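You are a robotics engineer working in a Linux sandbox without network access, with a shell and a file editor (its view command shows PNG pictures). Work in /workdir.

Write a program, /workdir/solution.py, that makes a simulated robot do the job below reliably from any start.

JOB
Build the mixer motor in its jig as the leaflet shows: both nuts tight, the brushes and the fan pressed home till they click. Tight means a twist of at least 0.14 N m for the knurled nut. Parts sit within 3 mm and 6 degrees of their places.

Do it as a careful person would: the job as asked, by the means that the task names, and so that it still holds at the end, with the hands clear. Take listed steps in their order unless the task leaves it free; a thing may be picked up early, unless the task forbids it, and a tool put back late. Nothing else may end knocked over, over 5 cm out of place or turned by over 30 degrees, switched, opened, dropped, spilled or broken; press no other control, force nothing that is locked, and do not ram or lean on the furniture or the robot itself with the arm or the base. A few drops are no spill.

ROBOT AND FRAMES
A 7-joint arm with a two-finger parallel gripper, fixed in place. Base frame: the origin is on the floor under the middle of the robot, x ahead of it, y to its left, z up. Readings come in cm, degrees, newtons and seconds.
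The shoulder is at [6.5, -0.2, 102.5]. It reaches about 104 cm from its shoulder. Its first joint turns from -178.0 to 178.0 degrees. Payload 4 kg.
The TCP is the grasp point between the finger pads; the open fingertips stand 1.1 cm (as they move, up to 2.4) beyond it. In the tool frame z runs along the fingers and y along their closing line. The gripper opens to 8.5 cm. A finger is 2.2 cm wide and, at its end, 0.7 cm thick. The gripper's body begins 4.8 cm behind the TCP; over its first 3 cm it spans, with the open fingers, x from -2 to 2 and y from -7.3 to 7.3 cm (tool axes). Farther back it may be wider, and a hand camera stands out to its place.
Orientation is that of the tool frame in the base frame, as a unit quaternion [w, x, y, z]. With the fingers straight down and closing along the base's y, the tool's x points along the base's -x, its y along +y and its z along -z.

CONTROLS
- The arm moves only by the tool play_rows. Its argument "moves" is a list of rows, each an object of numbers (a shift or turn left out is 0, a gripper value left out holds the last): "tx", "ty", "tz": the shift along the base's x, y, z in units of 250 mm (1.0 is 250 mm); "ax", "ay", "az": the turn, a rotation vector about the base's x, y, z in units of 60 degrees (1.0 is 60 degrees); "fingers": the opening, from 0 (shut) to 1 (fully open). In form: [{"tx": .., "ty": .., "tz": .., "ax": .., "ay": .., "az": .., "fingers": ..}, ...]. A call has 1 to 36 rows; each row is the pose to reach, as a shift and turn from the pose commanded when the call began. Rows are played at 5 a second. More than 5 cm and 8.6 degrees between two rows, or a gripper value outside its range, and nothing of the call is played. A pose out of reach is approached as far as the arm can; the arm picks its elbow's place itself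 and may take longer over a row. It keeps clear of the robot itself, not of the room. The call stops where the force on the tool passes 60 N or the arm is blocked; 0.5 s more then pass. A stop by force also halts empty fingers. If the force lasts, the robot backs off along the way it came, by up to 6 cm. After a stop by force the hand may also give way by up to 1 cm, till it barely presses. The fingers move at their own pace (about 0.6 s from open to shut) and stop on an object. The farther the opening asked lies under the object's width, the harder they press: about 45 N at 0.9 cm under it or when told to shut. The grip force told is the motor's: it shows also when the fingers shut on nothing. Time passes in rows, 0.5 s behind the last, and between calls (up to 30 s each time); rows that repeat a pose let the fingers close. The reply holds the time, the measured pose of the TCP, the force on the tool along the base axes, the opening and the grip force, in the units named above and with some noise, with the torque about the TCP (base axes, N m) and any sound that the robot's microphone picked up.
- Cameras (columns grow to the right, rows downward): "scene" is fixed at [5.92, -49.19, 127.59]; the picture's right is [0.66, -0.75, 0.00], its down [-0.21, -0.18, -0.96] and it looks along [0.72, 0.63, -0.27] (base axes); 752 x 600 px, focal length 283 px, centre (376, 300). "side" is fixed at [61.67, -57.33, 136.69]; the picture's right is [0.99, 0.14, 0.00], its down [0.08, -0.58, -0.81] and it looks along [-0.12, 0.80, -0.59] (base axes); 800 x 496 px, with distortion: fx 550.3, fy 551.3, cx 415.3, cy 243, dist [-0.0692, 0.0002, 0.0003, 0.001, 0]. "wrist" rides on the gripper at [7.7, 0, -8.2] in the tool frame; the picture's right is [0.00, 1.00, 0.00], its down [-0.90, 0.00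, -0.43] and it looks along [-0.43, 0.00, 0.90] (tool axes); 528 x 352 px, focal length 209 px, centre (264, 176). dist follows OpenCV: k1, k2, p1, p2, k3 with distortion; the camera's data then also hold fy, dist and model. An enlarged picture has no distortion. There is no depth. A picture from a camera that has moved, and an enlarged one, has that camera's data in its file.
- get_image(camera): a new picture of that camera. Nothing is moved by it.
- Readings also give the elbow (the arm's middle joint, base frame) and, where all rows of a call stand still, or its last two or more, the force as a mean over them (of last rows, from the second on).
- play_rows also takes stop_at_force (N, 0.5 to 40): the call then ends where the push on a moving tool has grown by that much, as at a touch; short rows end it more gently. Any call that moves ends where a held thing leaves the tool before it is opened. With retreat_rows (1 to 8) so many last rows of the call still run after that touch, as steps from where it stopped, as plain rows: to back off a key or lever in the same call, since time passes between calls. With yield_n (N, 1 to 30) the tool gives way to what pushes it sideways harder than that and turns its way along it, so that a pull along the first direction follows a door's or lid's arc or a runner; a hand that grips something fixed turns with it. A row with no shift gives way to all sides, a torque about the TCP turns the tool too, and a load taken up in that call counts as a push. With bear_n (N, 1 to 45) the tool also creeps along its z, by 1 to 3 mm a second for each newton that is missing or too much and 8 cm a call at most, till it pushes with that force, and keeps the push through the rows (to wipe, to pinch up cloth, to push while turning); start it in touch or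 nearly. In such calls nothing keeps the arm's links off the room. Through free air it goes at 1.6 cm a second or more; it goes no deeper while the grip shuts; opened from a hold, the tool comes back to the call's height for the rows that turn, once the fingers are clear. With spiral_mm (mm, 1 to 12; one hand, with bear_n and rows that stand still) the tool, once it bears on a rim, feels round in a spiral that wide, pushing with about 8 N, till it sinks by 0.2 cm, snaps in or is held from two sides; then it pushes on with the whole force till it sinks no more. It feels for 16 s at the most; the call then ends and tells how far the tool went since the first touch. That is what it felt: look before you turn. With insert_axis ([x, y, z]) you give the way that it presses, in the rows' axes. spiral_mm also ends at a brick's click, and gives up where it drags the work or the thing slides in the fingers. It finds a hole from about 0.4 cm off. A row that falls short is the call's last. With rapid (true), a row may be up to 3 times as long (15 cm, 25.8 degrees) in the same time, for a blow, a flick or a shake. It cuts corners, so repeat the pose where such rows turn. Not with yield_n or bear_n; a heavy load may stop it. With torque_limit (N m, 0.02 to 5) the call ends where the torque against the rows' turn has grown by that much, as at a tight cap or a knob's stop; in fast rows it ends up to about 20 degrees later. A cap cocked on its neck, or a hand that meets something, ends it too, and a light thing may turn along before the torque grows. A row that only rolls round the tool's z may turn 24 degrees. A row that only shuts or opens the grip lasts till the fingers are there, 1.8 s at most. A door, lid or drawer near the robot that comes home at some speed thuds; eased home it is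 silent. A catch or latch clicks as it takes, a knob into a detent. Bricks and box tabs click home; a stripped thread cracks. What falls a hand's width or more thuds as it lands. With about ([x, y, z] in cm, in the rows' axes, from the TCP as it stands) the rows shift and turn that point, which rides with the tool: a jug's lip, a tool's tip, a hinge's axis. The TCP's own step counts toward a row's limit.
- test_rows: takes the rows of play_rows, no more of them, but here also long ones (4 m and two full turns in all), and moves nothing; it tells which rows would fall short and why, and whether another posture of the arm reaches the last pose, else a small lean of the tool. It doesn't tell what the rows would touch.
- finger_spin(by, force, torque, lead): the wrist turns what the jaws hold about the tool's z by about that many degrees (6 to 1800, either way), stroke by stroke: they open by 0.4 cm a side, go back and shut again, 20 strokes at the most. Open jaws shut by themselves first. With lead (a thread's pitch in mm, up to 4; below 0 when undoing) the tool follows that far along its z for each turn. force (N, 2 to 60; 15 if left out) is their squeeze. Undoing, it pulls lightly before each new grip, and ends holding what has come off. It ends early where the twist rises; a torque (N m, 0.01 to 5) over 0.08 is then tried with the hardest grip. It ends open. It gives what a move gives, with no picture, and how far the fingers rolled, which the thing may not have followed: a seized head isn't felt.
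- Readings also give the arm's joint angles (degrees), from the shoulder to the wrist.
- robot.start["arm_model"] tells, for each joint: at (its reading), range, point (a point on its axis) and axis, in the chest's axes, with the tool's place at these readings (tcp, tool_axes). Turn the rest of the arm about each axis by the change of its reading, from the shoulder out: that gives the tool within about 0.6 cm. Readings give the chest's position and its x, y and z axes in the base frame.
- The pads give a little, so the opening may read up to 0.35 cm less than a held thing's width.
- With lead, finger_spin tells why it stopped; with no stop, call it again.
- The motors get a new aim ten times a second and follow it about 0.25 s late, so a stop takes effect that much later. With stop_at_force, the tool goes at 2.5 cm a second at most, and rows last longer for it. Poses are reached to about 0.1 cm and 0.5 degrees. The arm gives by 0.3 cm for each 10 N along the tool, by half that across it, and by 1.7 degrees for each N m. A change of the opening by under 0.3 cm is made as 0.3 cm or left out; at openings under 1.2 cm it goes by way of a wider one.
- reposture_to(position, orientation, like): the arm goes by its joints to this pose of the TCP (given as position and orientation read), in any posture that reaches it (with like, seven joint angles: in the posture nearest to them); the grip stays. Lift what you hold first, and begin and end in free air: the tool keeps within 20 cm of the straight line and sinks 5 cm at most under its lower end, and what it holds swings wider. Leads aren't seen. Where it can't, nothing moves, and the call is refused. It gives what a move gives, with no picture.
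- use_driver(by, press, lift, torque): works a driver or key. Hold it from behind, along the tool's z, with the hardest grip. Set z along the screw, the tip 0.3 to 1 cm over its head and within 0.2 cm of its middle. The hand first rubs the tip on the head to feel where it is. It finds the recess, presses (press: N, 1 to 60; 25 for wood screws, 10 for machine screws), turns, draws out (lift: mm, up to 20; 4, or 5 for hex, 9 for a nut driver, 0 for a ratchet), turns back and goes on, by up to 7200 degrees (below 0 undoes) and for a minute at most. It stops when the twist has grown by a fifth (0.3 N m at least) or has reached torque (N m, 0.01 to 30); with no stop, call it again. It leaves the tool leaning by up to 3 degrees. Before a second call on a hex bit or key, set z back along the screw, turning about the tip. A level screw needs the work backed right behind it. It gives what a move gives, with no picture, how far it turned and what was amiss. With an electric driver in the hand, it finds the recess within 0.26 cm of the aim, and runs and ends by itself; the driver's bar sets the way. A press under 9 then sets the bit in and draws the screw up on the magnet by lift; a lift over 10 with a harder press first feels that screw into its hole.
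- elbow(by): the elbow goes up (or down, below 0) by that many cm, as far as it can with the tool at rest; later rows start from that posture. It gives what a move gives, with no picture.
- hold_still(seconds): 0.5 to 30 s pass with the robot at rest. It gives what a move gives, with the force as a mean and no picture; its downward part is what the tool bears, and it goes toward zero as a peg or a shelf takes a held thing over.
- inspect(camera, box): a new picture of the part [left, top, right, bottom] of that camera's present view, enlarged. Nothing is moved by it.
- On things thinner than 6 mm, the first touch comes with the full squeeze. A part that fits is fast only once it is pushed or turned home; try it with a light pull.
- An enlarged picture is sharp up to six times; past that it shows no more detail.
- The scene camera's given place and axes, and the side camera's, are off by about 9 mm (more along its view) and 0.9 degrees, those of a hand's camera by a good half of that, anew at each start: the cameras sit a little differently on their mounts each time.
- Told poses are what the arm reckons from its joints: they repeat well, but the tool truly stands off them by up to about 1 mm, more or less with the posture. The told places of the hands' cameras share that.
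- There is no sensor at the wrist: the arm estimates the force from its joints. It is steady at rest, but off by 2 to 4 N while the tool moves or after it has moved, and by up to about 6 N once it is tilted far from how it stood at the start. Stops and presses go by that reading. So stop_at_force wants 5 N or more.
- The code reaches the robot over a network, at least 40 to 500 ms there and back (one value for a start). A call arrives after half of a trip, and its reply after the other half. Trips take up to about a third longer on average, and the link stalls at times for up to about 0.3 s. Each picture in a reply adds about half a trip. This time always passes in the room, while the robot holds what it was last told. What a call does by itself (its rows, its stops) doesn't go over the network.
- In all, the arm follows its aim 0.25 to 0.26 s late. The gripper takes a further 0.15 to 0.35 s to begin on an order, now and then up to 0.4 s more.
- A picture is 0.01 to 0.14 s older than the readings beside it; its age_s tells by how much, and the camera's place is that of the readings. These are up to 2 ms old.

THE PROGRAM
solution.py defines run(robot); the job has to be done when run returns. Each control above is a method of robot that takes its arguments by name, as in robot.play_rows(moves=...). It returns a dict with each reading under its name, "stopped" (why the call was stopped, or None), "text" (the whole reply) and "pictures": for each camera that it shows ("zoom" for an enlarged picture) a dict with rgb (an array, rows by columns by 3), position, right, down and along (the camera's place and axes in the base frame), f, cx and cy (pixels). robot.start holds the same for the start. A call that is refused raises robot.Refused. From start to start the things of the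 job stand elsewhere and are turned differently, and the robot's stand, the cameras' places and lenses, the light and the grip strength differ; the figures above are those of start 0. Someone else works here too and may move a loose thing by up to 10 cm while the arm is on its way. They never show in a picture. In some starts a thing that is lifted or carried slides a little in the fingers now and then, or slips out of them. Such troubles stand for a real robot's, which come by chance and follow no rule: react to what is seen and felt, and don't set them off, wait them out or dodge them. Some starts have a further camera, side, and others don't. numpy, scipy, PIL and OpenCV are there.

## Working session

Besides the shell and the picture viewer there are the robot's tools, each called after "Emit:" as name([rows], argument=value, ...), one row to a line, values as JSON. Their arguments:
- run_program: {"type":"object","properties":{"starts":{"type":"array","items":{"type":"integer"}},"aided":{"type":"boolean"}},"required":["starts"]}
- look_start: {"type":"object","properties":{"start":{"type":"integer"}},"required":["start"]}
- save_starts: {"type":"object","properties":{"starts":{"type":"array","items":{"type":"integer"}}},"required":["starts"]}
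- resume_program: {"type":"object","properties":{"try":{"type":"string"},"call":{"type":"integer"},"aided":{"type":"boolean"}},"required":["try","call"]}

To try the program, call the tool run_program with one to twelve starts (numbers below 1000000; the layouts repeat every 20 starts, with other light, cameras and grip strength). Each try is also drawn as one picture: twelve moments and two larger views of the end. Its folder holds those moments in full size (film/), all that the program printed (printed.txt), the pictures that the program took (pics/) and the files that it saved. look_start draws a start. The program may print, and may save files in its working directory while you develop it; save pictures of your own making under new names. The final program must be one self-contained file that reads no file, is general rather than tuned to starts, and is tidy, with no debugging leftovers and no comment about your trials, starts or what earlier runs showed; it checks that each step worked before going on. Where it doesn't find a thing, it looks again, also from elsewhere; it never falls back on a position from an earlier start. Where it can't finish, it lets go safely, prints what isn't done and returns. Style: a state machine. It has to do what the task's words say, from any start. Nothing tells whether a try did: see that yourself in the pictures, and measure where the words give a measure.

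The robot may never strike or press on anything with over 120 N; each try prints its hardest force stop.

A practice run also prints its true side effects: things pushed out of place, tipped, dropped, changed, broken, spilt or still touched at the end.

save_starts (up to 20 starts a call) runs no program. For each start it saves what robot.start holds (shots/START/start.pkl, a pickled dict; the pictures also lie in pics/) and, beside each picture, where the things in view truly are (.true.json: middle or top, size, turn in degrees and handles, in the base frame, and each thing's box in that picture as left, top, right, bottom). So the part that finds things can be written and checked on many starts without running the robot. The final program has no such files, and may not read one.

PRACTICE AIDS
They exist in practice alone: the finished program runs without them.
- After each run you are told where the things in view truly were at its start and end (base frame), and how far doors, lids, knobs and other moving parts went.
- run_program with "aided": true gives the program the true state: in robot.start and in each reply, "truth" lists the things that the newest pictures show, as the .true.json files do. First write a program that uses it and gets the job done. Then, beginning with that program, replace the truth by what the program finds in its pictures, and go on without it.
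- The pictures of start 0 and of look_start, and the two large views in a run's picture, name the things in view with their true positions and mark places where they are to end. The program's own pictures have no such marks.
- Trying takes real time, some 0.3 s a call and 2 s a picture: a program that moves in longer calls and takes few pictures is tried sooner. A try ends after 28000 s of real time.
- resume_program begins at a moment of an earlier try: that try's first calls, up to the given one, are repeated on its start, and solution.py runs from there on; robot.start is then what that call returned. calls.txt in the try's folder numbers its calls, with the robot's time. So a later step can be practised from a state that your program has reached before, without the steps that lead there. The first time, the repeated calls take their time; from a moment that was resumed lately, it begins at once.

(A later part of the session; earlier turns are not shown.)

```bash
cd /workdir && cat src/22_models.py src/30_vision.py
```

```text
# ---------------------------------------------------------------- the things
# Each stands on z = 0 of its own frame; x runs from stud to stud.

STUD_X = 3.9
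STUDS = ((STUD_X, 0), (-STUD_X, 0))
PEGS = [(x, 3.5) for x in (-6, 0, 6)]
FEET = [(a * 3.6, b * 1.6) for a in (1, -1) for b in (1, -1)]


def seat(z):
    """A bearing's seat on a plate whose top is at z."""
    return [disc(2.86, z, z + 0.4), hole(2.26, z, z + 0.32).shows((0,)), hole(2.26, z + 0.32, z + 0.4, top=2.42),
            hole(1.2, z - 0.6, z)]


SHAPES = {
    "jig": [Prism(15, 10, 0.02, 0, 1.8)]
           + [p for at in FEET for p in (hole(1.06, 1.0, 1.8, at).shows(), hole(1.06, 1.72, 1.8, at, top=1.22))]
           + [disc(0.8, 1.8, 1.83, (a * 6.5, b * 3.95)) for a in (1, -1) for b in (1, -1)],
    "board": [Prism(20, 12, 0.02, 0, 0.8)] + [disc(0.55, 0.8, 1.4, (x, -2.5)) for x in (-7.5, -2.5, 2.5, 7.5)]
             + [p for at in PEGS for p in (disc(1.4, 0.8, 1.4, at), disc(0.55, 1.4, 2.0, at))],
    "leaflet": [Prism(42, 29.7, 0.02, -0.2, 0, (0, 14.85))],
    "block": [Prism(8, 8, 0.02, 0, 2.4), hole(0.88, 0.6, 2.4).shows(), hole(0.88, 2.32, 2.4, top=1.04)],
    "lower bracket": [Prism(9.62, 5.02, 0.8, 1.12, 1.7)] + seat(1.7) + [disc(1.0, 0, 1.12, at) for at in FEET]
                     + [p for at in STUDS for p in (disc(1.2, 1.7, 5.0, at), disc(0.58, 5.0, 16.6, at).shows((0,), True),
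                                                    disc(0.58, 16.6, 16.7, at, top=0.4).shows((1,)))],
    "bearing": [disc(2.2, 0, 0.7), hole(1.9, 0.66, 0.7).shows((1,)), disc(1.2, 0.6, 0.7), hole(0.84, 0, 0.7)],
    "air baffle": [disc(6.1, 0, 1.7), Prism(9.2, 1.6, 0.75, 1.42, 1.7), hole(5.5, 0.3, 1.7), hole(3.9, 0, 0.3)]
                  + [hole(0.7, 1.42, 1.7, at) for at in STUDS],
    "field coil": [disc(5.7, 1.0, 6.2), Prism(9.18, 1.34, 0.66, 1.0, 6.2)]
                  + [Prism(4, 0.5, 0.02, 0.9, 6.3, (0, y), cut=True) for y in (3, -3)]
                  + [p.shows() for z0, z1 in ((0, 1.0), (6.2, 7.2))
                     for p in (disc(5.3, z0, z1), Prism(6, 1.5, 0.02, z0, z1, cut=True))]
                  + [hole(3.9, 0, 7.2).shows(), hole(3.9, 6.12, 6.2).shows((1,))]
                  + [p for at in STUDS for p in (hole(0.66, 0, 7, at).shows(), hole(0.66, 6.12, 6.2, at, top=0.82))],
    "armature": [disc(0.78, 0, 16.2), disc(0.6, 16.2, 17.6).shows((0,), True), disc(0.6, 17.6, 17.7, top=0.44).shows((1,)), disc(1.04, 1.9, 3.4, top=1.66),
                 disc(1.8, 3.4, 3.8, top=2.7).shows(), disc(2.7, 3.8, 4.6, top=3.3).shows(), disc(3.57, 4.6, 10),
                 disc(3.3, 10, 10.8, top=2.8).shows(), disc(2.8, 10.8, 11.3, top=1.9).shows(),
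                 disc(2.38, 11.33, 13.5), disc(1.12, 13.5, 14.62, top=0.95)],
    "sleeve": [disc(1.2, 0, 4.2), hole(0.66, 0, 4.2).shows(), hole(0.66, 4.12, 4.2, top=0.82).shows((1,))],
    "upper bracket": [Prism(9.42, 2.5, 0.8, 2.5, 3.1), Prism(2.2, 6.4, 0.3, 2.5, 3.1)] + seat(3.1)
                     + [Prism(1.68, 1.7, 0.02, 0, 2.5, (0, y)) for y in (2.35, -2.35)]
                     + [hole(0.7, 2.5, 3.1, at) for at in STUDS],
    "nut": [disc(1.3, 0, 0.7), disc(1.88, 0.7, 1.6), hole(0.65, 0, 1.6)],
    "brush": [Prism(1.7, 1.4, 0.1, 0, 1.4, (-0.85, 0)), Prism(1.7, 0.6, 0.02, 0.4, 1.0, (0.85, 0))],
    "fan": [disc(5, 0.05, 0.24), disc(1.6, 0, 1.6)]
           + [Prism(4.96, 0.14, 0.02, 0.24, 1.22, angle=a).shows((1,)) for a in range(0, 180, 30)] + [hole(0.64, 0, 1.6)],
}
COARSE = {"jig": 0.25, "board": 0.25, "block": 0.25, "leaflet": 0.6}
SOLIDS = {name: Solid(prisms, COARSE.get(name, 0.12)) for name, prisms in SHAPES.items()}


# ---------------------------------------------------------------- fitting solids to pictures

class View:
    """A picture of the hand camera, with the pose and opening that the hand had."""

    def __init__(self, picture, tool, opening, eye):
        self.rgb = np.ascontiguousarray(picture["rgb"][..., :3])
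        self.f, self.centre = picture["f"], np.array([picture["cx"], picture["cy"]]) - 0.5
        self.tool, self.opening, self.eye = tool, opening, eye
        self.size = np.array(self.rgb.shape[1::-1])
        self.floor = 0.35 * float(self.rgb.mean()) + 5
        self.blurred, self.fields = {}, {}

    @property
    def camera(self):
        return self.tool @ self.eye.mount

    def pixels(self, local):
        return local[..., :2] / np.maximum(local[..., 2:], 1e-3) * self.f + self.centre

    def project(self, points):
        return self.pixels(carry(inv(self.camera), points))

    def holds(self, pixels, margin=3):
        return ((pixels > margin) & (pixels < self.size - 1 - margin)).all(-1)

    def smooth(self, blur):
        if blur not in self.blurred:
            if len(self.blurred) > 2:
                self.blurred.clear()
            self.blurred[blur] = cv2.GaussianBlur(self.rgb.astype(np.float32), (0, 0), blur)
        return self.blurred[blur]

    def sample(self, pixels, blur):
        grid = pixels.astype(np.float32)
        return cv2.remap(self.smooth(blur), grid[..., 0], grid[..., 1], cv2.INTER_LINEAR,
                         borderMode=cv2.BORDER_REPLICATE)

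    def edge_field(self, pixel):
        """Edge directions as doubled angles, in cells of about this many pixels."""
        shrink = 2 ** (max(0, round(2 * math.log2(pixel))) / 2)
        if shrink not in self.fields:
            small = cv2.resize(self.smooth(0.4 * shrink + 0.4), None, fx=1 / shrink, fy=1 / shrink,
                               interpolation=cv2.INTER_LINEAR)
            level = cv2.blur(small.mean(-1), (3, 3))[..., None] + self.floor
            gx, gy = (cv2.Sobel(small, cv2.CV_32F, *d, scale=0.25) / level for d in ((1, 0), (0, 1)))
            xx, yy, xy = (gx * gx).sum(-1), (gy * gy).sum(-1), (gx * gy).sum(-1)
            field = np.dstack([xx - yy, 2 * xy]) / (xx + yy + 0.12 ** 2)[..., None]
            self.fields[shrink] = cv2.GaussianBlur(field, (0, 0), 0.7)
        return self.fields[shrink], shrink

    def behind_hand(self, points):
        """Which points (in the tool's frame) the fingers may hide."""
        low, high, _ = hand_boxes(self.opening)
        eye = self.eye.mount[:3, 3]
        enter, leave = ray_span(eye, (points - eye)[:, None], low[SEEN_BOXES] - self.eye.doubt,
                                high[SEEN_BOXES] + self.eye.doubt)
        return ((enter < leave) & (enter > 0) & (enter < 1)).any(1)

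    def visible(self, solid, placed, others=()):
        """The contour points of a solid that this picture shows."""
        eye = self.camera[:3, 3]
        local_eye = carry(inv(placed), eye)
        edges = solid.contours(local_eye)
        edges = edges[self.holds(self.project(carry(placed, edges[:, :3])))]
        edges = edges[~self.behind_hand(carry(inv(self.tool) @ placed, edges[:, :3]))]
        edges = edges[~solid.hides(edges[:, :3] + 1.5 * solid.cell * edges[:, 6:], local_eye)]
        for other, at in others:
            lifted = carry(inv(at) @ placed, edges[:, :3] + 0.08 * edges[:, 6:])
            edges = edges[~other.hides(lifted, carry(inv(at), eye))]
        return edges


class Trace:
    """The contour of a solid in one view, and the picture's edges that lie beside it."""

    def __init__(self, view, edges, to_camera, reach):
        self.view, self.edges, self.points = view, edges, edges[:, :3]
        local = carry(to_camera, self.points)
        self.origin = view.pixels(local)
        along = view.pixels(local + 0.01 * edges[:, 3:6] @ to_camera[:3, :3].T) - self.origin
        along /= np.linalg.norm(along, axis=1, keepdims=True) + 1e-12
        self.normal = along[:, ::-1] * (1, -1)
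        self.scale = view.f / np.median(local[:, 2])
        step = max(1.0, reach * self.scale / 16)
        count = max(4, math.ceil(reach * self.scale / step))
        self.offsets = np.arange(-count - 2, count + 3) * step
        line = self.origin[:, None] + self.offsets[:, None] * self.normal[:, None]
        blur = round(0.8 * step * 2) / 2
        left, mid, right = (view.sample(line + k * 1.5 * step * along[:, None], blur) for k in (-1, 0, 1))
        mean = (left + mid + right) / 3
        level = mean[:, 1:-1].mean(-1) + view.floor
        across = np.linalg.norm(mean[:, 2:] - mean[:, :-2], axis=-1) / level
        lengthwise = np.linalg.norm(right - left, axis=-1)[:, 1:-1] / 1.5 / level
        before, here, after = across[:, :-2], across[:, 1:-1], across[:, 2:]
        power = np.maximum(here - lengthwise[:, 1:-1], 0) ** 2
        self.strength = np.where((here > before) & (here >= after), power / (power + 0.06 ** 2), 0)
        bend = np.minimum(before - 2 * here + after, -1e-9)
        self.found = self.offsets[2:-2] + step * np.clip(0.5 * (before - after) / bend, -0.5, 0.5)

    def place(self, to_camera):
        return ((self.view.pixels(carry(to_camera, self.points)) - self.origin) * self.normal).sum(1)

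    def match(self, place, spread):
        """For each point the way to its likeliest edge (cm), and that edge's weight."""
        gap = (self.found - place[:, None]) / self.scale
        spread = max(spread, 0.8 / self.scale)
        weight = self.strength * np.exp(-0.5 * (gap / spread) ** 2)
        best = (np.arange(len(gap)), weight.argmax(1))
        return gap[best], weight[best]


def align(sights, sigma, reach, start=None, finest=0.022):
    """Fit parameters with a prior of spread `sigma`, so that solids lie on the edges of pictures.

    A sight is (view, solid, function from the parameters to the solid's pose, what may hide it).
    Returns the parameters and the share of the contour that found an edge.
    """
    sigma = np.asarray(sigma, float)
    x = np.zeros(len(sigma)) if start is None else np.array(start, float)
    spread, traces = reach / 2, []
    while True:
        traces = []
        for view, solid, placing, others in sights:
            edges = view.visible(solid, placing(x), others)
            if len(edges) > 8:
                traces.append((Trace(view, edges, inv(view.camera) @ placing(x), 2.5 * spread), placing))
        if not traces:
            return x, 0.0
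        frames = [inv(trace.view.camera) for trace, _ in traces]
        for _ in range(6):
            rows, gaps, weights = [], [], []
            for (trace, placing), frame in zip(traces, frames):
                place = trace.place(frame @ placing(x))
                gap, weight = trace.match(place, spread)
                rows.append(np.stack([trace.place(frame @ placing(x + d)) - place
                                      for d in np.eye(len(x)) * 1e-3], 1) / (1e-3 * trace.scale))
                gaps.append(gap)
                weights.append(weight)
            rows, gaps, weights = np.vstack(rows), np.concatenate(gaps), np.concatenate(weights)
            trust = weights / (3 * spread) ** 2
            normal = rows.T @ (rows * trust[:, None]) + np.diag(sigma ** -2)
            x = x + np.linalg.solve(normal, rows.T @ (gaps * trust) - x / sigma ** 2)
        if spread <= finest:
            return x, float(weights.mean())
        spread = max(finest, spread * 0.55)


def sweep(solid, placed, offsets, views, grain, others=(), most=160):
    """How well the solid's contour lies on edges when it is moved by each of the offsets."""
    total, count = np.zeros(len(offsets)), 0.0
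    for view in views:
        edges = view.visible(solid, placed, others)
        if len(edges) < 12:
            continue
        weight = len(edges)
        edges = edges[np.linspace(0, len(edges) - 1, min(most, len(edges))).astype(int)]
        frame = inv(view.camera)
        local = carry(frame @ placed, edges[:, :3])
        along = view.pixels(local + 0.01 * edges[:, 3:6] @ (frame @ placed)[:3, :3].T) - view.pixels(local)
        angle = 2 * np.arctan2(along[:, 1], along[:, 0])
        field, shrink = view.edge_field(0.7 * grain * view.f / np.median(local[:, 2]))
        moved = local.astype(np.float32) + (offsets @ frame[:3, :3].T).astype(np.float32)[:, None]
        grid = ((view.pixels(moved) + 0.5) / shrink - 0.5).astype(np.float32)
        found = cv2.remap(field, grid[..., 0], grid[..., 1], cv2.INTER_LINEAR)
        total -= weight * (found[..., 0] @ np.cos(angle) + found[..., 1] @ np.sin(angle)) / len(edges)
        count += weight
    return total / max(count, 1)


def lattice(reach, grain, depth=0.0):
    across = np.arange(-round(reach / grain), round(reach / grain) + 1) * grain
    up = np.arange(-round(depth / grain), round(depth / grain) + 1) * grain
    return np.stack(np.meshgrid(across, across, up), -1).reshape(-1, 3)


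def search(solid, guess, views, reach, grain, yaws=(0,), depth=0.0, others=()):
    """The best pose among shifts of the guess and turns about the vertical, and its score."""
    offsets, best = lattice(reach, grain, depth), (guess, -1.0)
    for yaw in yaws:
        placed = pose(guess[:3, 3], turn(Z, yaw) @ guess[:3, :3])
        scores = sweep(solid, placed, offsets, views, grain, others)
        if scores.max() > best[1]:
            best = (pose(offsets[scores.argmax()]) @ placed, float(scores.max()))
    return best


def nudged(placed, six, pivot=(0, 0, 0)):
    """A pose shifted along and turned about the outer frame's axes, round a point of its own."""
    point = carry(placed, pivot)
    return pose(point) @ twist(six) @ pose(-point) @ placed


def refine(solid, guess, views, sigma, reach, others=()):
    def placing(x):
        return nudged(guess, x, solid.middle)
    x, share = align([(view, solid, placing, others) for view in views], sigma, reach)
    return placing(x), share
```

```bash
cd /workdir && cat src/40_arm.py src/45_world.py src/48_colour.py src/50_survey.py
```

```text
# ---------------------------------------------------------------- the arm

FULL_OPEN = 8.5


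class Trouble(Exception):
    """Something went otherwise than planned; the state machine looks again."""


class Eye:
    """Where the hand camera sits on the tool: as told, and as calibrated."""

    def __init__(self, told):
        self.told, self.mount, self.doubt = told, told, 1.0


def camera_pose(picture):
    axes = np.column_stack([picture["right"], picture["down"], picture["along"]])
    return pose(picture["position"], Rotation.from_matrix(axes).as_matrix())


class Arm:
    def __init__(self, robot):
        self.robot, self.heard = robot, []
        self.read(robot.start)
        self.aim, self.asked = self.tool, self.opening
        model, chest = robot.start["arm_model"], np.array(robot.start["chest position"])
        points = np.array(model["point"]) + chest
        self.shoulder = np.r_[points[0, :2], points[1, 2]]
        self.upper_arm = np.linalg.norm(points[3] - points[1])
        self.forearm = np.linalg.norm(points[5] - points[3])
        self.hand = np.linalg.norm(np.array(model["tcp"]) + chest - points[5])
        self.lens = robot.start["pictures"]["wrist"]
        self.eye = Eye(inv(self.tool) @ camera_pose(self.lens))

    def read(self, reply):
        w, x, y, z = reply["orientation"]
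        self.tool = pose(reply["position"], Rotation.from_quat([x, y, z, w]).as_matrix())
        self.force, self.torque = np.array(reply["ft_force"]), np.array(reply["torque"])
        self.opening, self.joints = reply["width"], reply["joint angles"]
        self.stopped, self.text = reply["stopped"], reply["text"]
        self.listen(reply)
        return reply

    def listen(self, reply):
        for line in re.findall(r"^heard: (.*)$", reply["text"], re.MULTILINE):
            self.heard = self.heard + re.findall(r"\w+", line)
        return reply

    # -- what the arm can reach

    def polar(self, tool):
        """Bearing, distance and height round the shoulder, then the tool's lean (two numbers) and roll."""
        offset = tool[:3, 3] - self.shoulder
        local = turn(Z, -heading(offset)) @ tool[:3, :3]
        lean = swing(-Z, local[:, 2])
        return np.r_[heading(offset), np.hypot(*offset[:2]), tool[2, 3], rotvec(lean)[:2], heading(lean.T @ local[:, 0])]

    def from_polar(self, polar):
        bearing, distance, height, lean_x, lean_y, roll = polar
        lean = Rotation.from_rotvec([lean_x, lean_y, 0], degrees=True).as_matrix()
        position = np.r_[(self.shoulder + turn(Z, bearing) @ X * distance)[:2], height]
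        return pose(position, turn(Z, bearing) @ lean @ tool_down(roll))

    def posture(self, tool):
        """How much reach is to spare (cm), and the wrist's three angles with the elbow up."""
        offset = tool[:3, 3] - self.hand * tool[:3, 2] - self.shoulder
        length, a, b = np.linalg.norm(offset), self.upper_arm, self.forearm
        spare = min(a + b - 0.6 - length, length - 27, np.hypot(*offset[:2]) - 20)
        bend = math.degrees(math.acos(np.clip((b * b + length * length - a * a) / (2 * b * length), -1, 1)))
        droop = bend - math.degrees(math.asin(offset[2] / length))
        local = (turn(Z, heading(offset)) @ turn(Y, droop - 90) @ tool_down(0)).T @ tool[:3, :3]
        twist_in, fold = heading(-local[:, 2]), between(local[:, 2], Z)
        if abs(twist_in) > 90:
            twist_in, fold = wrap(twist_in + 180), -fold
        roll = heading((turn(Z, twist_in) @ turn(Y, -fold)).T @ local[:, 0])
        return min(spare, (114 - abs(fold)) / 3), twist_in, fold, roll

    def reaches(self, tool, spare=0.0):
        return self.posture(tool)[0] >= spare

    # -- moving

    def play(self, poses, opening=None, base=None, **options):
        """Play poses as rows. They count from the measured pose unless `base` is given."""
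        base = self.tool if base is None else base
        if opening is not None:
            self.asked = float(np.clip(opening, 0, FULL_OPEN))
        for first in range(0, len(poses), 36):
            rows = []
            for p in poses[first:first + 36]:
                numbers = np.r_[(p[:3, 3] - base[:3, 3]) / 25, rotvec(p @ inv(base)) / 60]
                rows.append(dict(zip(("tx", "ty", "tz", "ax", "ay", "az"), map(float, numbers))))
                if opening is not None:
                    rows[-1]["fingers"] = self.asked / FULL_OPEN
                if len(rows) > 1 and np.linalg.norm(numbers[3:]) > 2.9:
                    break
            self.read(self.robot.play_rows(moves=rows, **options))
            base = self.aim = self.tool if self.stopped else poses[first + len(rows) - 1]
            if self.stopped:
                return False
            if len(rows) < len(poses[first:first + 36]):
                return self.play(poses[first + len(rows):], None, base, **options)
        return True

    @staticmethod
    def line(start, goal, step=4.0, angle=7.5):
        count = max(1, math.ceil(apart(start, goal) / step), math.ceil(np.linalg.norm(rotvec(goal @ inv(start))) / angle))
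        return [blend(start, goal, (i + 1) / count) for i in range(count)]

    def go(self, goal, step=4.0, opening=None, **options):
        return self.play(self.line(self.tool, goal, step), opening, **options)

    def push(self, offset, step=0.2, **options):
        """Move the commanded pose on by an offset, whatever the tool has met."""
        return self.play(self.line(self.aim, pose(offset) @ self.aim, step), base=self.aim, **options)

    def set_fingers(self, opening):
        self.play([self.aim], opening, base=self.aim)

    # -- seeing

    def look(self, box):
        picture = self.listen(self.robot.inspect(camera="wrist", box=[int(round(b)) for b in box]))["pictures"]["zoom"]
        camera = camera_pose(picture)
        return View(picture, camera @ inv(self.eye.told), self.opening, self.eye)

    def look_at(self, points, margin=0.6):
        """An enlarged picture that takes in these points."""
        height, width = self.lens["rgb"].shape[:2]
        local = carry(inv(self.tool @ self.eye.mount), points)
        depth = np.maximum(local[:, 2:], 3.0)
        pixels = local[:, :2] / depth * self.lens["f"] + (self.lens["cx"], self.lens["cy"])
        pixels = np.clip(pixels, 0, (width, height))
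        rim = margin * self.lens["f"] / depth.min()
        share = np.clip(((np.ptp(pixels, axis=0) + 2 * rim) / (width, height)).max(), 1 / 6, 0.9)
        size = share * np.array([width, height])
        corner = np.clip((pixels.min(0) + pixels.max(0) - size) / 2, 0, (width, height) - size)
        return self.look(np.r_[corner, corner + size])


# ---------------------------------------------------------------- what stands on the bench, and ways past it

class Thing:
    def __init__(self, kind, placed):
        self.kind, self.pose, self.fitted = kind, placed, False

    @property
    def solid(self):
        return SOLIDS[self.kind]

    @property
    def skin(self):
        return carry(self.pose, self.solid.skin)

    @property
    def centre(self):
        return carry(self.pose, self.solid.middle)


class Bench:
    def __init__(self, height):
        self.height, self.outline = height, None
        self.things, self.mirages = [], []

    def all(self, kind):
        return [thing for thing in self.things if thing.kind == kind]

    def support(self, points, kind):
        """The height of what a thing of this kind would stand on at these points."""
        height = np.full(points.shape[:-1], float(self.height))
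        for thing in self.all("jig") + self.all("board"):
            local, plate = carry(inv(thing.pose), points)[..., :2], thing.solid.prisms[0]
            height[(np.abs(local) < plate.half).all(-1)] = self.height + plate.z1
            for peg in PEGS if (thing.kind, kind) == ("board", "bearing") else ():
                height[np.linalg.norm(local - peg, axis=-1) < 1.0] = self.height + 1.4
        return height

    def screens(self, near, *ignored):
        """The things that may hide something near this point."""
        return [(thing.solid, thing.pose) for thing in self.things
                if thing not in ignored and np.linalg.norm(thing.centre - near) < thing.solid.size + 16]


class Room:
    """The free space over the bench, with some things left out and perhaps a load in the hand."""

    def __init__(self, bench, *ignored, load=None):
        self.height, self.load = bench.height, load
        self.points = np.vstack([thing.skin for thing in bench.things if thing not in ignored] + [np.full((1, 3), 1e3)])
        self.tree = cKDTree(self.points)

    def hand_gap(self, tool, opening, most=3.0):
        return hand_gap(tool, opening, self.points, most)

    def gap(self, tool, opening, most=3.0):
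        gap = min(self.hand_gap(tool, opening, most), hand_lowest(tool, opening) - self.height)
        if self.load is not None:
            points = carry(tool, self.load)
            gap = min(gap, points[:, 2].min() - self.height, self.tree.query(points, distance_upper_bound=most)[0].min())
        return gap


def strain(arm, tool):
    """What a pose costs the arm: little in the middle of its range, infinity beyond it."""
    spare, polar = arm.posture(tool)[0], arm.polar(tool)
    if spare < 0 or abs(polar[5]) > 163 or abs(polar[0]) > 112:
        return math.inf
    return max(0, 3 - spare) / 3 + (polar[5] / 150) ** 4


def eased(arm, start, goal, pace):
    """Poses from one polar pose to another, gently started and ended."""
    way = goal - start
    shift_rows = np.linalg.norm([math.radians(way[0]) * max(start[1], goal[1]), way[1], way[2]]) / pace
    turn_rows = (abs(way[0] + way[5]) + np.hypot(*way[3:5]) * (1 + abs(way[5]) / 90)) / 7.5
    rows = max(shift_rows, turn_rows)
    if rows < 0.005:
        return []
    steps = np.r_[0.3, 0.7, np.ones(max(0, math.ceil(rows - 2))), 0.7, 0.3] if rows > 1 else np.ones(2)
    return [arm.from_polar(start + way * share) for share in np.cumsum(steps) / steps.sum()]


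def raised(arm, polar, level):
    """The polar pose at this height, drawn in as far as the arm needs."""
    polar = polar.copy()
    polar[2] = level
    for change in sorted(np.arange(-16, 13, 1.0), key=abs):
        if arm.reaches(arm.from_polar(polar + np.eye(6)[1] * change), 0.2):
            return polar + np.eye(6)[1] * change
    return polar


def route(arm, room, goal, opening, pace=4.0):
    """A path to the goal that keeps clear of everything: direct, or else over the top."""
    start, end = arm.polar(arm.tool), arm.polar(goal)
    if abs(start[5]) > 120 and start[5] * arm.joints[6] > 0 and abs(arm.joints[6]) > 120:
        start[5] -= 360 * np.sign(start[5])
    first, last = room.gap(arm.tool, opening), room.gap(goal, opening)

    def leg(a, b, most):
        """By how much a leg lacks the gap that it needs: `most`, or less near a tight end of the way."""
        checked, slack = eased(arm, a, b, 1.2), 0.0
        if not all(arm.reaches(tool, -0.3) for tool in checked[::3]):
            return -5.0
        for tool in checked:
            need = min(most, first - 0.15 + 0.2 * apart(tool, arm.tool), last - 0.15 + 0.2 * apart(tool, goal))
            slack = min(slack, room.gap(tool, opening, max(need, 0) + 0.1) - need)
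        return slack

    if min(first, last) > 1 and leg(start, end, 2.2) >= 0:
        return eased(arm, start, end, pace)
    best, best_slack = None, -math.inf
    for level in max(start[2], end[2]) + np.arange(0, 40, 3.0):
        up, over = raised(arm, start, level), raised(arm, end, level)
        for corners in ([start, up, over, end],
                        [start, up, np.r_[up[0], min(up[1], 52), level, 0, 0, up[5]],
                         np.r_[over[0], min(over[1], 52), level, 0, 0, over[5]], over, end]):
            needs = [min(first, 0.8) - 0.15] + [2.2] * (len(corners) - 3) + [min(last, 0.8) - 0.15]
            worst = min(leg(a, b, need) for a, b, need in zip(corners, corners[1:], needs))
            if worst > best_slack + 0.05 or worst >= 0:
                best, best_slack = corners, worst
            if worst >= 0:
                break
        if best_slack >= 0:
            break
    if best_slack < -0.6:
        raise Trouble("no free way for the arm")
    return [tool for a, b in zip(best, best[1:]) for tool in eased(arm, a, b, pace)]


# ---------------------------------------------------------------- colours, measured against the table's blue

def ramp(x, start, end):
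    return np.clip((x - start) / (end - start), 0, 1)


def table_colour(pictures):
    """The mean colour of the bluest things in sight."""
    pixels = np.vstack([rgb[::4, ::4, :3].reshape(-1, 3) for rgb in pictures]).astype(np.float32) + 2
    pixels = pixels[pixels.sum(1) > np.percentile(pixels.sum(1), 25)]
    blueness = pixels[:, 2] / pixels[:, 0]
    return np.median(pixels[blueness > np.percentile(blueness, 85) * 0.9], axis=0)


HUES = {
    "table": lambda light, warm, green: ramp(warm, 0.32, 0.18) * ramp(light, -1.2, -0.8),
    "pale": lambda light, warm, green: ramp(warm, 0.2, 0.36) * ramp(warm, 0.85, 0.7) * ramp(light, -0.7, -0.3),
    "dark": lambda light, warm, green: ramp(light - np.clip(warm, 0, 0.4), -0.7, -1.1) * ramp(warm, 1.1, 0.8),
    "wood": lambda light, warm, green: ramp(warm, 0.7, 0.85) * ramp(warm, 1.4, 1.2) * ramp(green, 0, 0.03) * ramp(light, -0.8, -0.5),
    "brown": lambda light, warm, green: ramp(warm, 0.7, 0.85) * ramp(green, 0.04, 0.01) * ramp(green, -0.17, -0.11),
    "red": lambda light, warm, green: ramp(warm, 0.7, 1.0) * ramp(green, -0.1, -0.2),
    "copper": lambda light, warm, green: ramp(warm, 1.1, 1.3) * ramp(green, -0.17, -0.08),
}


def hue_map(view, *hues):
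    """How far each pixel has one of these hues, from 0 to 1."""
    r, g, b = np.moveaxis(np.log((cv2.GaussianBlur(view.rgb, (0, 0), 0.7).astype(np.float32) + 2) / view.eye.table), -1, 0)
    light, warm = (r + g + b) / 3, r - b
    table = np.abs(warm) < 0.15
    if table.mean() > 0.05:
        light = light - np.percentile(light[table], 60)
    return np.minimum(sum(HUES[hue](light, warm, g - (r + b) / 2) for hue in hues), 1).astype(np.float32)


def silhouette(view, solid, placed, grow=0.0):
    """The pixels that a solid covers, with a rim of `grow` cm."""
    local = carry(inv(view.camera) @ placed, solid.skin)
    local = local[local[:, 2] > 3]
    pixels = np.round(view.pixels(local)).astype(int)
    mask = np.zeros(view.rgb.shape[:2], np.uint8)
    inside = view.holds(pixels, -1)
    if not inside.any():
        return mask > 0
    mask[pixels[inside, 1], pixels[inside, 0]] = 1
    scale = view.f / local[inside, 2].min()
    bridge = 1.7 * solid.step * scale + 1
    mask = cv2.distanceTransform(1 - mask, cv2.DIST_L2, 3) <= bridge + grow * scale
    return binary_fill_holes(cv2.distanceTransform(mask.astype(np.uint8), cv2.DIST_L2, 3) > bridge)


# ---------------------------------------------------------------- survey and calibration

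def blue_mask(rgb):
    r, g, b = np.moveaxis(rgb.astype(np.float32) + 3, -1, 0)
    return (b > 1.25 * r) & (b > 1.04 * g)


def wood_mask(rgb):
    r, g, b = np.moveaxis(cv2.blur(rgb, (3, 3)).astype(np.float32) + 3, -1, 0)
    return (r > 1.45 * b) & (g > 0.68 * r) & (g > 1.2 * b)


def on_plane(view, pixels, height):
    camera = view.camera
    rays = np.c_[(pixels - view.centre) / view.f, np.ones(len(pixels))] @ camera[:3, :3].T
    return camera[:3, 3] + rays * (height - camera[2, 3]) / np.minimum(rays[:, 2:], -1e-3)


def table_height(views):
    """The height at which the views agree best on the marks of the blue table top."""
    marks = []
    for view in views:
        grey = np.log(view.smooth(1.5).sum(-1) + 10)
        table = cv2.blur(blue_mask(view.rgb).astype(np.float32), (21, 21)) > 0.8
        marks.append(np.where(table, np.clip(grey - cv2.GaussianBlur(grey, (0, 0), 6), -0.1, 0.1), 0).astype(np.float32))
    pixels = np.stack(np.meshgrid(np.arange(4, views[0].size[0], 6), np.arange(4, views[0].size[1], 6)), -1).reshape(-1, 2)
    heights = views[0].camera[2, 3] - np.arange(22, 65, 0.4)
    scores = np.zeros(len(heights))
    for i, view in enumerate(views):
        own = marks[i][pixels[:, 1], pixels[:, 0]]
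        spots = pixels[own != 0]
        for other, mark in zip(views[i + 1:i + 4], marks[i + 1:i + 4]):
            if len(spots) > 50 and apart(other.tool, view.tool) > 5:
                grid = np.stack([other.project(on_plane(view, spots, z)) for z in heights]).astype(np.float32)
                scores += cv2.remap(mark, grid[..., 0], grid[..., 1], cv2.INTER_LINEAR) @ own[own != 0]
    return float(heights[scores.argmax()])


def find_jig(views, table):
    """The best match to the jig among the patches of bare wood."""
    best = (None, 0.0)
    for view in views:
        for patch in cv2.findContours(wood_mask(view.rgb).astype(np.uint8), cv2.RETR_EXTERNAL, cv2.CHAIN_APPROX_SIMPLE)[0]:
            outline = on_plane(view, patch[:, 0].astype(float), table + 1.5)[:, :2].astype(np.float32)
            (x, y), (length, width), angle = cv2.minAreaRect(outline)
            if length < width:
                length, width, angle = width, length, angle + 90
            if abs(length - 15.5) < 3 and abs(width - 10.5) < 3:
                found = search(SOLIDS["jig"], pose((x, y, table), turn(Z, angle)), [view], 1.8, 0.3, (-3, 0, 3), 1.8)
                best = max(best, found, key=lambda pair: pair[1])
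    return best[0]


def calibrate(eye, views, jig):
    """Set the camera's mount so that all views agree on the jig. Returns the jig's pose and the misfit."""
    solid = SOLIDS["jig"]
    marks = np.array([(a * 6.5, b * 4, 1.8) for a in (1, -1) for b in (1, -1)] + [(*at, 1.8) for at in FEET])
    seen = []
    for view in views:
        placed, _ = search(solid, jig, [view], 2.4, 0.3, (-2.5, 0, 2.5), 2.1)
        placed, share = refine(solid, placed, [view], (1, 1, 1, 1.5, 1.5, 2), 0.5)
        if share > 0.4:
            seen.append((view, view.project(carry(placed, marks))))
    if len(seen) < 5:
        return jig, math.inf
    sigma = np.array([0.6, 0.6, 0.9, 0.6, 0.6, 0.6, 3, 3, 3, 5])

    def unpack(x):
        return eye.told @ twist(x[:6]), nudged(jig, np.r_[x[6:9], 0, 0, x[9]])

    def misfits(x):
        mount, placed = unpack(x)
        local = [carry(inv(view.tool @ mount) @ placed, marks) for view, _ in seen]
        return np.concatenate([((view.pixels(p) - pixels) * p[:, 2:] / view.f).ravel() for (view, pixels), p in zip(seen, local)])

    x = least_squares(lambda x: np.r_[misfits(x) / 0.08, x / sigma], np.zeros(10), loss="soft_l1").x
    eye.mount, placed = unpack(x)
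    eye.doubt = 0.25
    return placed, float(np.median(np.abs(misfits(x))))
```

```bash
cd /workdir && cat src/55_census.py src/60_grasp.py
```

```text
# ---------------------------------------------------------------- finding the things on the bench

# How many there are of a kind, its hues, and the attitudes in which it rests, each with the
# turn about the vertical after which it looks the same (0: any turn).
Kind = namedtuple("Kind", "count hues rests")
UPRIGHT, LYING, INVERTED = np.eye(3), turn(Y, 90), turn(Y, 180)
KINDS = {
    "board": Kind(1, ("wood",), [(UPRIGHT, 360)]),
    "block": Kind(1, ("brown",), [(UPRIGHT, 90)]),
    "armature": Kind(1, ("dark", "copper", "pale", "wood"), [(LYING, 360)]),
    "field coil": Kind(1, ("dark", "copper", "pale"), [(UPRIGHT, 180)]),
    "lower bracket": Kind(1, ("pale",), [(UPRIGHT, 180)]),
    "upper bracket": Kind(1, ("pale",), [(UPRIGHT, 180)]),
    "air baffle": Kind(1, ("pale",), [(UPRIGHT, 180)]),
    "fan": Kind(1, ("pale",), [(UPRIGHT, 30)]),
    "brush": Kind(2, ("red",), [(UPRIGHT, 360)]),
    "bearing": Kind(2, ("pale", "dark"), [(UPRIGHT, 0)]),
    "nut": Kind(2, ("pale",), [(UPRIGHT, 0), (INVERTED, 0), (LYING, 360)]),
    "sleeve": Kind(2, ("dark",), [(UPRIGHT, 0), (LYING, 180)]),
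}
ROLLERS = ("armature", "sleeve", "nut")


def at_rest(solid, rotation, point):
    """The pose in which a solid, turned so, has its middle over the point and its foot at the point's height."""
    lowest = (solid.creases[:, :3] @ rotation[2]).min()
    return pose(np.r_[point[:2] - rotation[:2] @ solid.middle, point[2] - lowest], rotation)


def likely_turns(kind, placed):
    """The pose, and those that a thing of this kind is easily mistaken in."""
    pivot, step = {"brush": ((-0.85, 0, 0), 30), "armature": ((0, 0, 7.3), 180), "board": ((0, 0, 0), 180), "fan": ((0, 0, 0), 10)}.get(kind, ((0, 0, 0), 360))
    return [nudged(placed, (0, 0, 0, 0, 0, yaw), pivot) for yaw in range(0, 30 if kind == "fan" else 360, step)]


class Chart:
    """What some views show of the bench, laid out on a grid."""

    def __init__(self, bench, views, centre, reach, cell=0.4):
        self.bench, self.views, self.cell = bench, views, cell
        across = np.arange(-reach, reach + cell / 2, cell)
        self.points = np.stack(np.meshgrid(centre[0] + across, centre[1] + across, [bench.height], indexing="ij"), -1)[:, :, 0]
        self.open = [np.ones(view.rgb.shape[:2], np.float32) for view in views]

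    def blank(self, thing):
        """Count the pixels of a known thing as telling nothing about others."""
        for view, pixels in zip(self.views, self.open):
            pixels[silhouette(view, thing.solid, thing.pose, 0.15)] = 0

    def keep_to(self, outline):
        """Count the pixels beyond the table's edge as telling nothing."""
        for view, pixels in zip(self.views, self.open):
            grid = np.stack(np.meshgrid(np.arange(2, view.size[0], 4), np.arange(2, view.size[1], 4)), -1)
            inside = inset(outline, on_plane(view, grid.reshape(-1, 2), self.bench.height)).reshape(grid.shape[:2]) > 0.4
            pixels *= cv2.resize(inside.astype(np.float32), tuple(view.size), interpolation=cv2.INTER_NEAREST)

    def gather(self, maps, points):
        """The mean of the views' maps at these points, and how many views show each."""
        total, count = np.zeros(points.shape[:2], np.float32), np.zeros(points.shape[:2], np.float32)
        for view, values, pixels in zip(self.views, maps, self.open):
            frame = inv(view.camera).astype(np.float32)
            grid = view.pixels(points.astype(np.float32) @ frame[:3, :3].T + frame[:3, 3]).astype(np.float32)
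            total += cv2.remap(values * pixels, grid, None, cv2.INTER_LINEAR)
            count += cv2.remap(pixels, grid, None, cv2.INTER_LINEAR)
        return total / np.maximum(count, 0.3), count

    def hue(self, *hues):
        return self.gather([hue_map(view, *hues) for view in self.views], self.points)

    def stencil(self, kind, rotation):
        """The top of a thing and a rim round it, in cells: for each, its height (or -1)."""
        solid = SOLIDS[kind]
        skin = solid.skin[solid.skin[:, 0] < 0] if kind == "brush" else solid.skin
        points = carry(at_rest(solid, rotation, np.zeros(3)), skin)
        half = int(np.abs(points[:, :2]).max() / self.cell) + 5
        cells = np.round(points[:, :2] / self.cell).astype(int) + half
        top = np.full((2 * half + 1,) * 2, -1, np.float32)
        np.maximum.at(top, tuple(cells.T), points[:, 2])
        top[top > 8] = -1
        top = cv2.morphologyEx(top, cv2.MORPH_CLOSE, np.ones((3, 3) if solid.step > 0.2 else (1, 1)))
        away, nearest = distance_transform_edt(top < 0, return_indices=True)
        return top, np.where((away > 1.1) & (away < 3.1), top[tuple(nearest)], -1)

    def proposals(self, kind, most):
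        """Poses at which the kind's hues fill its outline and stop at its rim, the likeliest first."""
        solid, maps = SOLIDS[kind], [hue_map(view, *KINDS[kind].hues) for view in self.views]
        floor = self.points.copy()
        if solid.size < 4:
            floor[..., 2] = self.bench.support(self.points, kind)
        layers, found, allowed = {}, [], inset(self.bench.outline, self.points) > 0
        for rest, period in KINDS[kind].rests:
            best, turns = np.full(allowed.shape, -1.0), np.zeros(allowed.shape)
            for yaw in np.arange(0, period or 1, np.clip(50 / solid.size, 4, 30)):
                means = []
                for heights in self.stencil(kind, turn(Z, yaw) @ rest):
                    levels, total, weight = np.round(heights / 0.8), 0, 0
                    for level in np.unique(levels[heights >= 0]):
                        if level not in layers:
                            value, count = self.gather(maps, floor + 0.8 * level * Z)
                            layers[level] = np.dstack([value, np.ones_like(value)]) * np.minimum(count / 1.5, 1)[..., None]
                        kernel = ((levels == level) & (heights >= 0)).astype(np.float32) / (heights >= 0).sum()
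                        sums = cv2.filter2D(layers[level], -1, kernel, borderType=cv2.BORDER_CONSTANT)
                        total, weight = total + sums[..., 0], weight + sums[..., 1]
                    means.append(total / np.maximum(weight, 0.6))
                score = np.where(allowed, means[0] - 0.7 * means[1], -1)
                turns[score > best] = yaw
                best = np.maximum(best, score)
            peaks = np.argwhere((best > 0.12) & (best == maximum_filter(best, 2 * int(solid.size / 2 / self.cell) + 3)))
            found += [(best[i, j], at_rest(solid, turn(Z, turns[i, j]) @ rest, floor[i, j]), period) for i, j in peaks]
        return sorted(found, key=lambda f: -f[0])[:most]

    def confirm(self, kind, guess, period):
        """Fit a proposal to the edges in the views that show it best. Returns the pose and how well it fits."""
        solid = SOLIDS[kind]
        middle = carry(guess, solid.middle)
        points = carry(guess, solid.skin[::max(1, len(solid.skin) // 60)])
        views = sorted(self.views, key=lambda view: between(view.camera[:3, 3] - middle, Z) / 90 - view.holds(view.project(points)).mean())[:4]
        screens = self.bench.screens(middle)
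        grain, step = max(0.2, solid.size / 45), np.clip(25 / solid.size, 2, 10)
        tried = [search(solid, start, views, 5 * grain, grain, (-step, 0, step) if period else (0,), 2 * grain, screens)
                 for start in likely_turns(kind, guess)]
        placed, score = max(tried, key=lambda pair: pair[1])
        shown, whole = (sum(len(view.visible(solid, placed, others)) for view in views) for others in (screens, ()))
        return placed, score * min(1.0, 1.5 * shown / max(whole, 1))


def inset(outline, points):
    """How far points lie inside a convex outline."""
    sides = np.roll(outline, -1, 0) - outline
    normals = sides[:, ::-1] * (-1, 1) / np.linalg.norm(sides, axis=1, keepdims=True)
    normals *= np.sign(((outline.mean(0) - outline) * normals).sum(1))[:, None]
    depth = np.full(points.shape[:-1], np.inf)
    for corner, normal in zip(outline, normals):
        depth = np.minimum(depth, (points[..., :2] - corner) @ normal)
    return depth


def table_outline(chart):
    blue, count = chart.hue("table")
    cells = cv2.morphologyEx(((blue > 0.8) & (count > 0.9)).astype(np.uint8), cv2.MORPH_OPEN, np.ones((7, 7)))
    return cv2.convexHull(chart.points[cells > 0][:, :2].astype(np.float32))[:, 0]


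def find_leaflet(chart, viewer):
    """The leaflet stands on its long edge and faces the viewer: table before its foot, paper behind."""
    (blue, count), (paper, _) = chart.hue("table"), chart.hue("pale")
    seen = np.minimum(count, 1)
    ahead = chart.points - viewer
    cells = np.arange(-round(26 / chart.cell), round(26 / chart.cell) + 1) * chart.cell
    offsets = np.stack(np.meshgrid(cells, cells, [0.0], indexing="ij"), -1)[:, :, 0]
    best = (0.0, None)
    for yaw in range(0, 360, 3):
        x, y, _ = np.moveaxis(offsets @ turn(Z, yaw), -1, 0)
        sheet = (np.abs(x) < 21) & (y > 0) & (y < 3)
        around = (np.abs(x) < 25) & (np.abs(y) < 3) & ~sheet
        score = sum(cv2.filter2D(hue * seen, -1, (zone / zone.sum()).astype(np.float32), borderType=cv2.BORDER_CONSTANT)
                    for hue, zone in ((paper - blue, sheet), (blue - paper, around)))
        score[ahead @ turn(Z, yaw)[:, 1] < 0.5 * np.hypot(ahead[..., 0], ahead[..., 1])] = 0
        if score.max() > best[0]:
            best = (score.max(), pose(chart.points.reshape(-1, 3)[score.argmax()], turn(Z, yaw) @ turn(X, 62.5)))
    note("leaflet", score=best[0])
    return [Thing("leaflet", best[1])] if best[0] > 0.7 else []


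def overlaps(thing, other):
    """Whether two things would have to fill the same space."""
    small, big = sorted((thing, other), key=lambda one: one.solid.size)
    if np.linalg.norm(thing.centre - other.centre) < 0.6 * small.solid.size + 0.3:
        return True
    return big.solid.covers(carry(inv(big.pose), small.skin)).mean() > 0.35


def census(chart, wanted):
    """Find the wanted kinds (a list, with repeats) and put them on the bench. Returns the new things."""
    bench, wanted, new = chart.bench, list(wanted), []
    chart.keep_to(bench.outline)
    for thing in bench.things:
        if thing.kind not in ("jig", "board"):
            chart.blank(thing)
    small = [kind for kind in KINDS if KINDS[kind].count == 2]
    for kinds in [[kind] for kind in KINDS if kind not in small] + [small]:
        found = []
        for kind in set(kinds) & set(wanted):
            for hue, guess, period in chart.proposals(kind, 30 if kind in small else 4):
                placed, edge = chart.confirm(kind, guess, period)
                found.append((edge + 0.3 * hue, Thing(kind, placed)))
        found.sort(key=lambda pair: -pair[0])
        note("census", kinds=kinds, found=found)
        for score, thing in found:
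            if score > 0.36 and thing.kind in wanted and not any(overlaps(thing, other) for other in bench.things + bench.mirages):
                wanted.remove(thing.kind)
                new.append(thing)
                bench.things.append(thing)
                if thing.kind != "board":
                    chart.blank(thing)
    return new


def settled(bench, kind, placed):
    """The nearest pose in which the thing rests flat on its support, and by how many cm it differs."""
    solid, options = SOLIDS[kind], []
    middle = carry(placed, solid.middle)
    for rest, _ in KINDS[kind].rests:
        up = placed[:3, :3] @ rest[2]
        if kind in ROLLERS and abs(rest[2, 2]) < 0.5:
            up = unit(Z - placed[2, 2] * placed[:3, 2] + 1e-9)
        flat = at_rest(solid, swing(up, Z) @ placed[:3, :3], np.r_[middle[:2], bench.support(middle, kind)])
        options.append((flat, np.linalg.norm(carry(flat, solid.skin) - carry(placed, solid.skin), axis=1).max()))
    return min(options, key=lambda pair: pair[1])


def fit_closely(bench, thing, views):
    """Fit a loose thing to close views. Returns its pose, the share of its contour found, and whether it rests flat."""
    solid, screens = thing.solid, bench.screens(thing.centre, thing)
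    rough = max(0.14, solid.size / 40)

    def best_of(guesses, keep):
        tried = sorted((search(solid, guess, views, 6 * rough, rough, (0,), 5 * rough, screens) for guess in guesses), key=lambda pair: -pair[1])
        fits = [refine(solid, guess, views, (0.4, 0.4, 0.4, 6, 6, 5), 0.3, screens) for guess, _ in tried[:keep]]
        return max(fits, key=lambda pair: pair[1])

    guesses = likely_turns(thing.kind, thing.pose)
    if thing.kind in ("nut", "sleeve"):
        guesses += [nudged(thing.pose, np.r_[0, 0, 0, rotvec(turn(Z, yaw) @ rest @ inv(thing.pose)[:3, :3])], solid.middle)
                    for rest, period in KINDS[thing.kind].rests for yaw in range(0, period or 1, 30)]
    placed, share = best_of(guesses, 2)
    flat, off = settled(bench, thing.kind, placed)
    if off > 0.3 or share < 0.4:
        leans = [nudged(placed, np.r_[0, 0, 0, turn(Z, yaw) @ X * angle], solid.middle)
                 for angle in np.array([0.5, 1]) * min(24, 110 / solid.size) for yaw in range(0, 360, 45)]
        placed, share = max((placed, share), best_of(leans, 3), key=lambda pair: pair[1])
        flat, off = settled(bench, thing.kind, placed)
    note("free fit", share=share, off=off)
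    if off < 0.45:
        flat, flat_share = refine(solid, flat, views, (0.3, 0.3, 0.003, 0.02, 0.02, 3), 0.2, screens)
        if off < 0.2 or flat_share > share - 0.06:
            return flat, flat_share, True
    return placed, share, False


# ---------------------------------------------------------------- the steps, and grasps that suit them

# A grip pinches a line that runs along the part's z, from z0 to z1. `yaws` are the headings of the
# hand camera in the part's frame (None: any); the pads keep above `floor`.
Grip = namedtuple("Grip", "at z0 z1 floor width yaws cost")
ACROSS = (0, 180)
ALONG = (90, 270)
ASLANT = tuple(a + b for a in ACROSS for b in (-45, -30, -15, 15, 30, 45))
GRIPS = {
    "lower bracket": [Grip(at, 13.6, 16.5, 13.4, 0.58, yaws, cost) for at in STUDS for yaws, cost in ((ALONG, 0), (None, 0.6))],
    "bearing": [Grip((0, 0), 0.25, 0.7, 0.24, 2.2, None, 0)],
    "air baffle": [Grip((0, 0), 0.8, 1.7, 0.8, 6.1, ACROSS, 0), Grip((0, 0), 0.8, 1.7, 0.8, 6.1, ASLANT, 0.8)],
    "field coil": [Grip((0, 0), 3.8, 6.3, 3.5, 5.5, ACROSS, 0), Grip((0, 0), 3.8, 6.3, 3.5, 5.7, ASLANT, 1.5)],
    "armature": [Grip((0, 0), 11.5, 13.5, 10.9, 2.38, None, 0), Grip((0, 0), 6, 9, 3, 3.57, None, 3)],
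    "sleeve": [Grip((0, 0), 2.2, 4.2, 1.2, 1.2, None, 0)],
    "upper bracket": [Grip((0, 0), 1.2, 3.1, 1.0, 6.4, ACROSS, 0)]
                     + [Grip((0, y), 1.2, 3.1, 0.8, 2.2, ALONG, 3) for y in (2.5, -2.5)],
    "nut": [Grip((0, 0), 0.7, 1.6, 0.8, 1.9, None, 0)],
    "brush": [Grip((-1.35, 0), 0, 1.4, 0.2, 1.4, ACROSS, 0)],
    "fan": [Grip((0, 0), 0, 1.2, 0.1, 5.0, None, 0)],
}

# A step brings a part to one of its `homes` in the motor's frame, going along `way` for `lead` cm from
# where it first meets the motor; the last `tight` cm take force. It may be let go `drops` short of home.
# `pitch` is the range of angles between the fingers and the part's axis, with the best in the middle.
# It is aimed from `hover` cm off, by the `guide`: how far round the entry to look, and at which parts.
Step = namedtuple("Step", "title kind homes way lead tight drops pitch hover guide")
BY_STUD, BY_STUDS = (3.4, ("lower bracket",)), (7.0, ("lower bracket",))


def turned(home, step):
    return [home @ spin(Z, angle) for angle in range(0, 360, step)]


STEPS = [
    Step("lower bracket", "lower bracket", turned(shift(), 180), -Z, 0.8, 0, (0,), (-15, 0, 35), 1.2, (10.0, ("jig",))),
    Step("lower bearing", "bearing", turned(shift(z=1.7), 15), -Z, 0.4, 0.4, (0.16,), (30, 35, 50), 1.2, (6.0, ("lower bracket",))),
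    Step("air baffle", "air baffle", turned(shift(z=3.6), 180), -Z, 11.7, 0, (2.0, 2.3, 2.6, 3.0), (-10, 0, 20), 2.0, BY_STUDS),
    Step("field coil", "field coil", turned(shift(z=4.28), 180), -Z, 11.4, 0, (0,), (-10, 0, 20), 2.0, BY_STUDS),
    Step("armature", "armature", turned(shift(z=0.8), 15), -Z, 10.7, 0, (0,), (-10, 0, 60), 1.0, (7.0, None)),
    *[Step("sleeve", "sleeve", turned(shift(x, 0, 10.45), 15), -Z, 6.25, 0, (0, 0.5), (-10, 0, 50), 2.0, BY_STUD) for x, _ in STUDS],
    Step("upper bracket", "upper bracket", turned(shift(z=12.15), 180), -Z, 3.85, 0, (0,), (-10, 0, 20), 2.5, BY_STUDS),
    Step("upper bearing", "bearing", turned(shift(z=15.5), 15), -Z, 3.0, 2.8, (0.16,), (0, 0, 0), 2.5, (3.4, ("armature",))),
    *[Step("nut", "nut", turned(shift(x, 0, 15.22), 15), -Z, 1.45, 0.6, (0.3,), (0, 0, 0), 2.5, BY_STUD) for x, _ in STUDS],
    *[Step("brush", "brush", [shift(0, 3.2 * side, 12.3) @ spin(Z, -90 * side)], -side * Y, 1.7, 0.8, (0.8,), (0, 0, 0), 1.0,
           (5.0, ("upper bracket",))) for side in (1, -1)],
    Step("fan", "fan", turned(shift(z=17.0), 30), -Z, 1.5, 1.2, (0,), (0, 0, 0), 5.0, (3.4, ("armature",))),
]
Grasp = namedtuple("Grasp", "hold grip pitch")      # `hold` is the tool's pose in the part's frame
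Placing = namedtuple("Placing", "cost home drop")


def pad_corners(width):
    tip = tip_reach(width)
    return np.array([(x, 0, z) for x in (-1.1, 1.1) for z in (tip, tip - 3.8)])


def grasps(thing, arm, table, pitches):
    """Grasps from above that keep off the table, each with what it costs at first sight."""
    up = thing.pose[2, :3]
    outward = thing.pose[:3, :3].T @ (thing.centre - arm.shoulder) * (1, 1, 0)
    level = heading(up if np.hypot(*up[:2]) > 0.15 else outward)
    for grip in GRIPS[thing.kind]:
        tip, corners = tip_reach(grip.width), pad_corners(grip.width)
        line = np.c_[np.tile(grip.at, (12, 1)), np.linspace(grip.z0, grip.z1, 12)]
        for yaw in grip.yaws or level + np.arange(0, 360, 15):
            for pitch in pitches:
                rotation = turn(Z, yaw) @ turn(Y, -pitch) @ tool_down(0)
                if rotation[:, 2] @ up > -0.45 or abs(rotation[:, 1] @ up) > 0.45:
                    continue
                for aside in (0,) if pitch == 0 and up[2] > 0.9 else (0, -0.4, 0.4, -0.7, 0.7, -0.88, 0.88):
                    hold = pose(line.mean(0) - rotation @ (aside, 0, tip - 1.4), rotation)
                    back = (table + 0.17 - hand_lowest(thing.pose @ hold, grip.width)) / -(rotation[:, 2] @ up)
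                    if rotation[2, 2] < -0.2:
                        back = max(back, (grip.floor - carry(hold, corners)[:, 2].min()) / -rotation[2, 2])
                    hold = hold @ shift(z=-max(back, 0))
                    local = carry(inv(hold), line)
                    inside = (np.abs(local[:, 0]) < 1.02) & (local[:, 2] < tip - 0.03)
                    if inside.mean() > 0.4:
                        off_centre = abs(local[inside, 0].mean())
                        yield grip.cost + 1.5 * (1 - inside.mean()) + 0.2 * off_centre, Grasp(hold, grip, pitch)


def tightness(gap, least=0.15):
    return math.inf if gap < least else 0.25 * max(0.0, 1 / gap - 1)


def open_wide(grip):
    return min(FULL_OPEN, grip.width + 1.2)


def pick_cost(thing, grasp, room):
    opening, tool = open_wide(grasp.grip), thing.pose @ grasp.hold
    if hand_gap(grasp.hold, opening, thing.solid.skin, 0.3) < 0.2:
        return math.inf
    return tightness(min(room.hand_gap(tool @ shift(z=-back), opening, 1.0) for back in (0, 2, 4.5)), 0.1)


def best_placing(arm, room, step, frame, hold, width):
    """The cheapest way to bring a part, held so, to one of the step's homes."""
    way, best = frame[:3, :3] @ step.way, Placing(math.inf, None, 0)
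    costs = [max(strain(arm, pose(-way * back) @ frame @ home @ hold) for back in (0, step.lead + step.hover)) for home in step.homes]
    for cost, index in sorted(zip(costs, range(len(costs)))):
        for drop in step.drops:
            if cost + 0.5 * (drop - step.drops[0]) < best.cost:
                tool = frame @ step.homes[index] @ hold
                gap = min(room.hand_gap(pose(-way * back) @ tool, width + 0.8, 1.0)
                          for back in np.linspace(drop + 0.12, max(step.lead, 3), 3))
                best = min(best, Placing(cost + 0.5 * (drop - step.drops[0]) + tightness(gap, 0.08), step.homes[index], drop), key=lambda p: p.cost)
    return best


def best_grasp(arm, room, thing, pitches, pitch_cost, place_cost):
    """The cheapest grasp, counting the pick and what follows it."""
    ranked = []
    for cost, grasp in grasps(thing, arm, room.height, pitches):
        tool = thing.pose @ grasp.hold
        cost += pitch_cost(grasp.pitch) + max(strain(arm, tool), strain(arm, shift(z=4) @ tool))
        if cost < math.inf:
            ranked.append((cost, grasp))
    best_cost, best = math.inf, None
    for cost, grasp in sorted(ranked, key=lambda pair: pair[0])[:400]:
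        if cost < best_cost:
            cost += pick_cost(thing, grasp, room)
        if cost < best_cost:
            cost += place_cost(grasp)
        if cost < best_cost:
            best_cost, best = cost, grasp
    return best_cost, best


def grasp_for_step(arm, room, thing, step, frame):
    least, best, most = step.pitch
    known = {}

    def place_cost(grasp):
        hold = grasp.hold
        if len(step.homes) > 2:
            hold = spin(Z, -heading(hold[:, 1])) @ hold
        key = (np.round(hold, 2) + 0.0).tobytes()
        if key not in known:
            known[key] = best_placing(arm, room, step, frame, hold, grasp.grip.width).cost
        return known[key]

    return best_grasp(arm, room, thing, range(least, most + 1, 5), lambda pitch: abs(pitch - best) / 25, place_cost)
```

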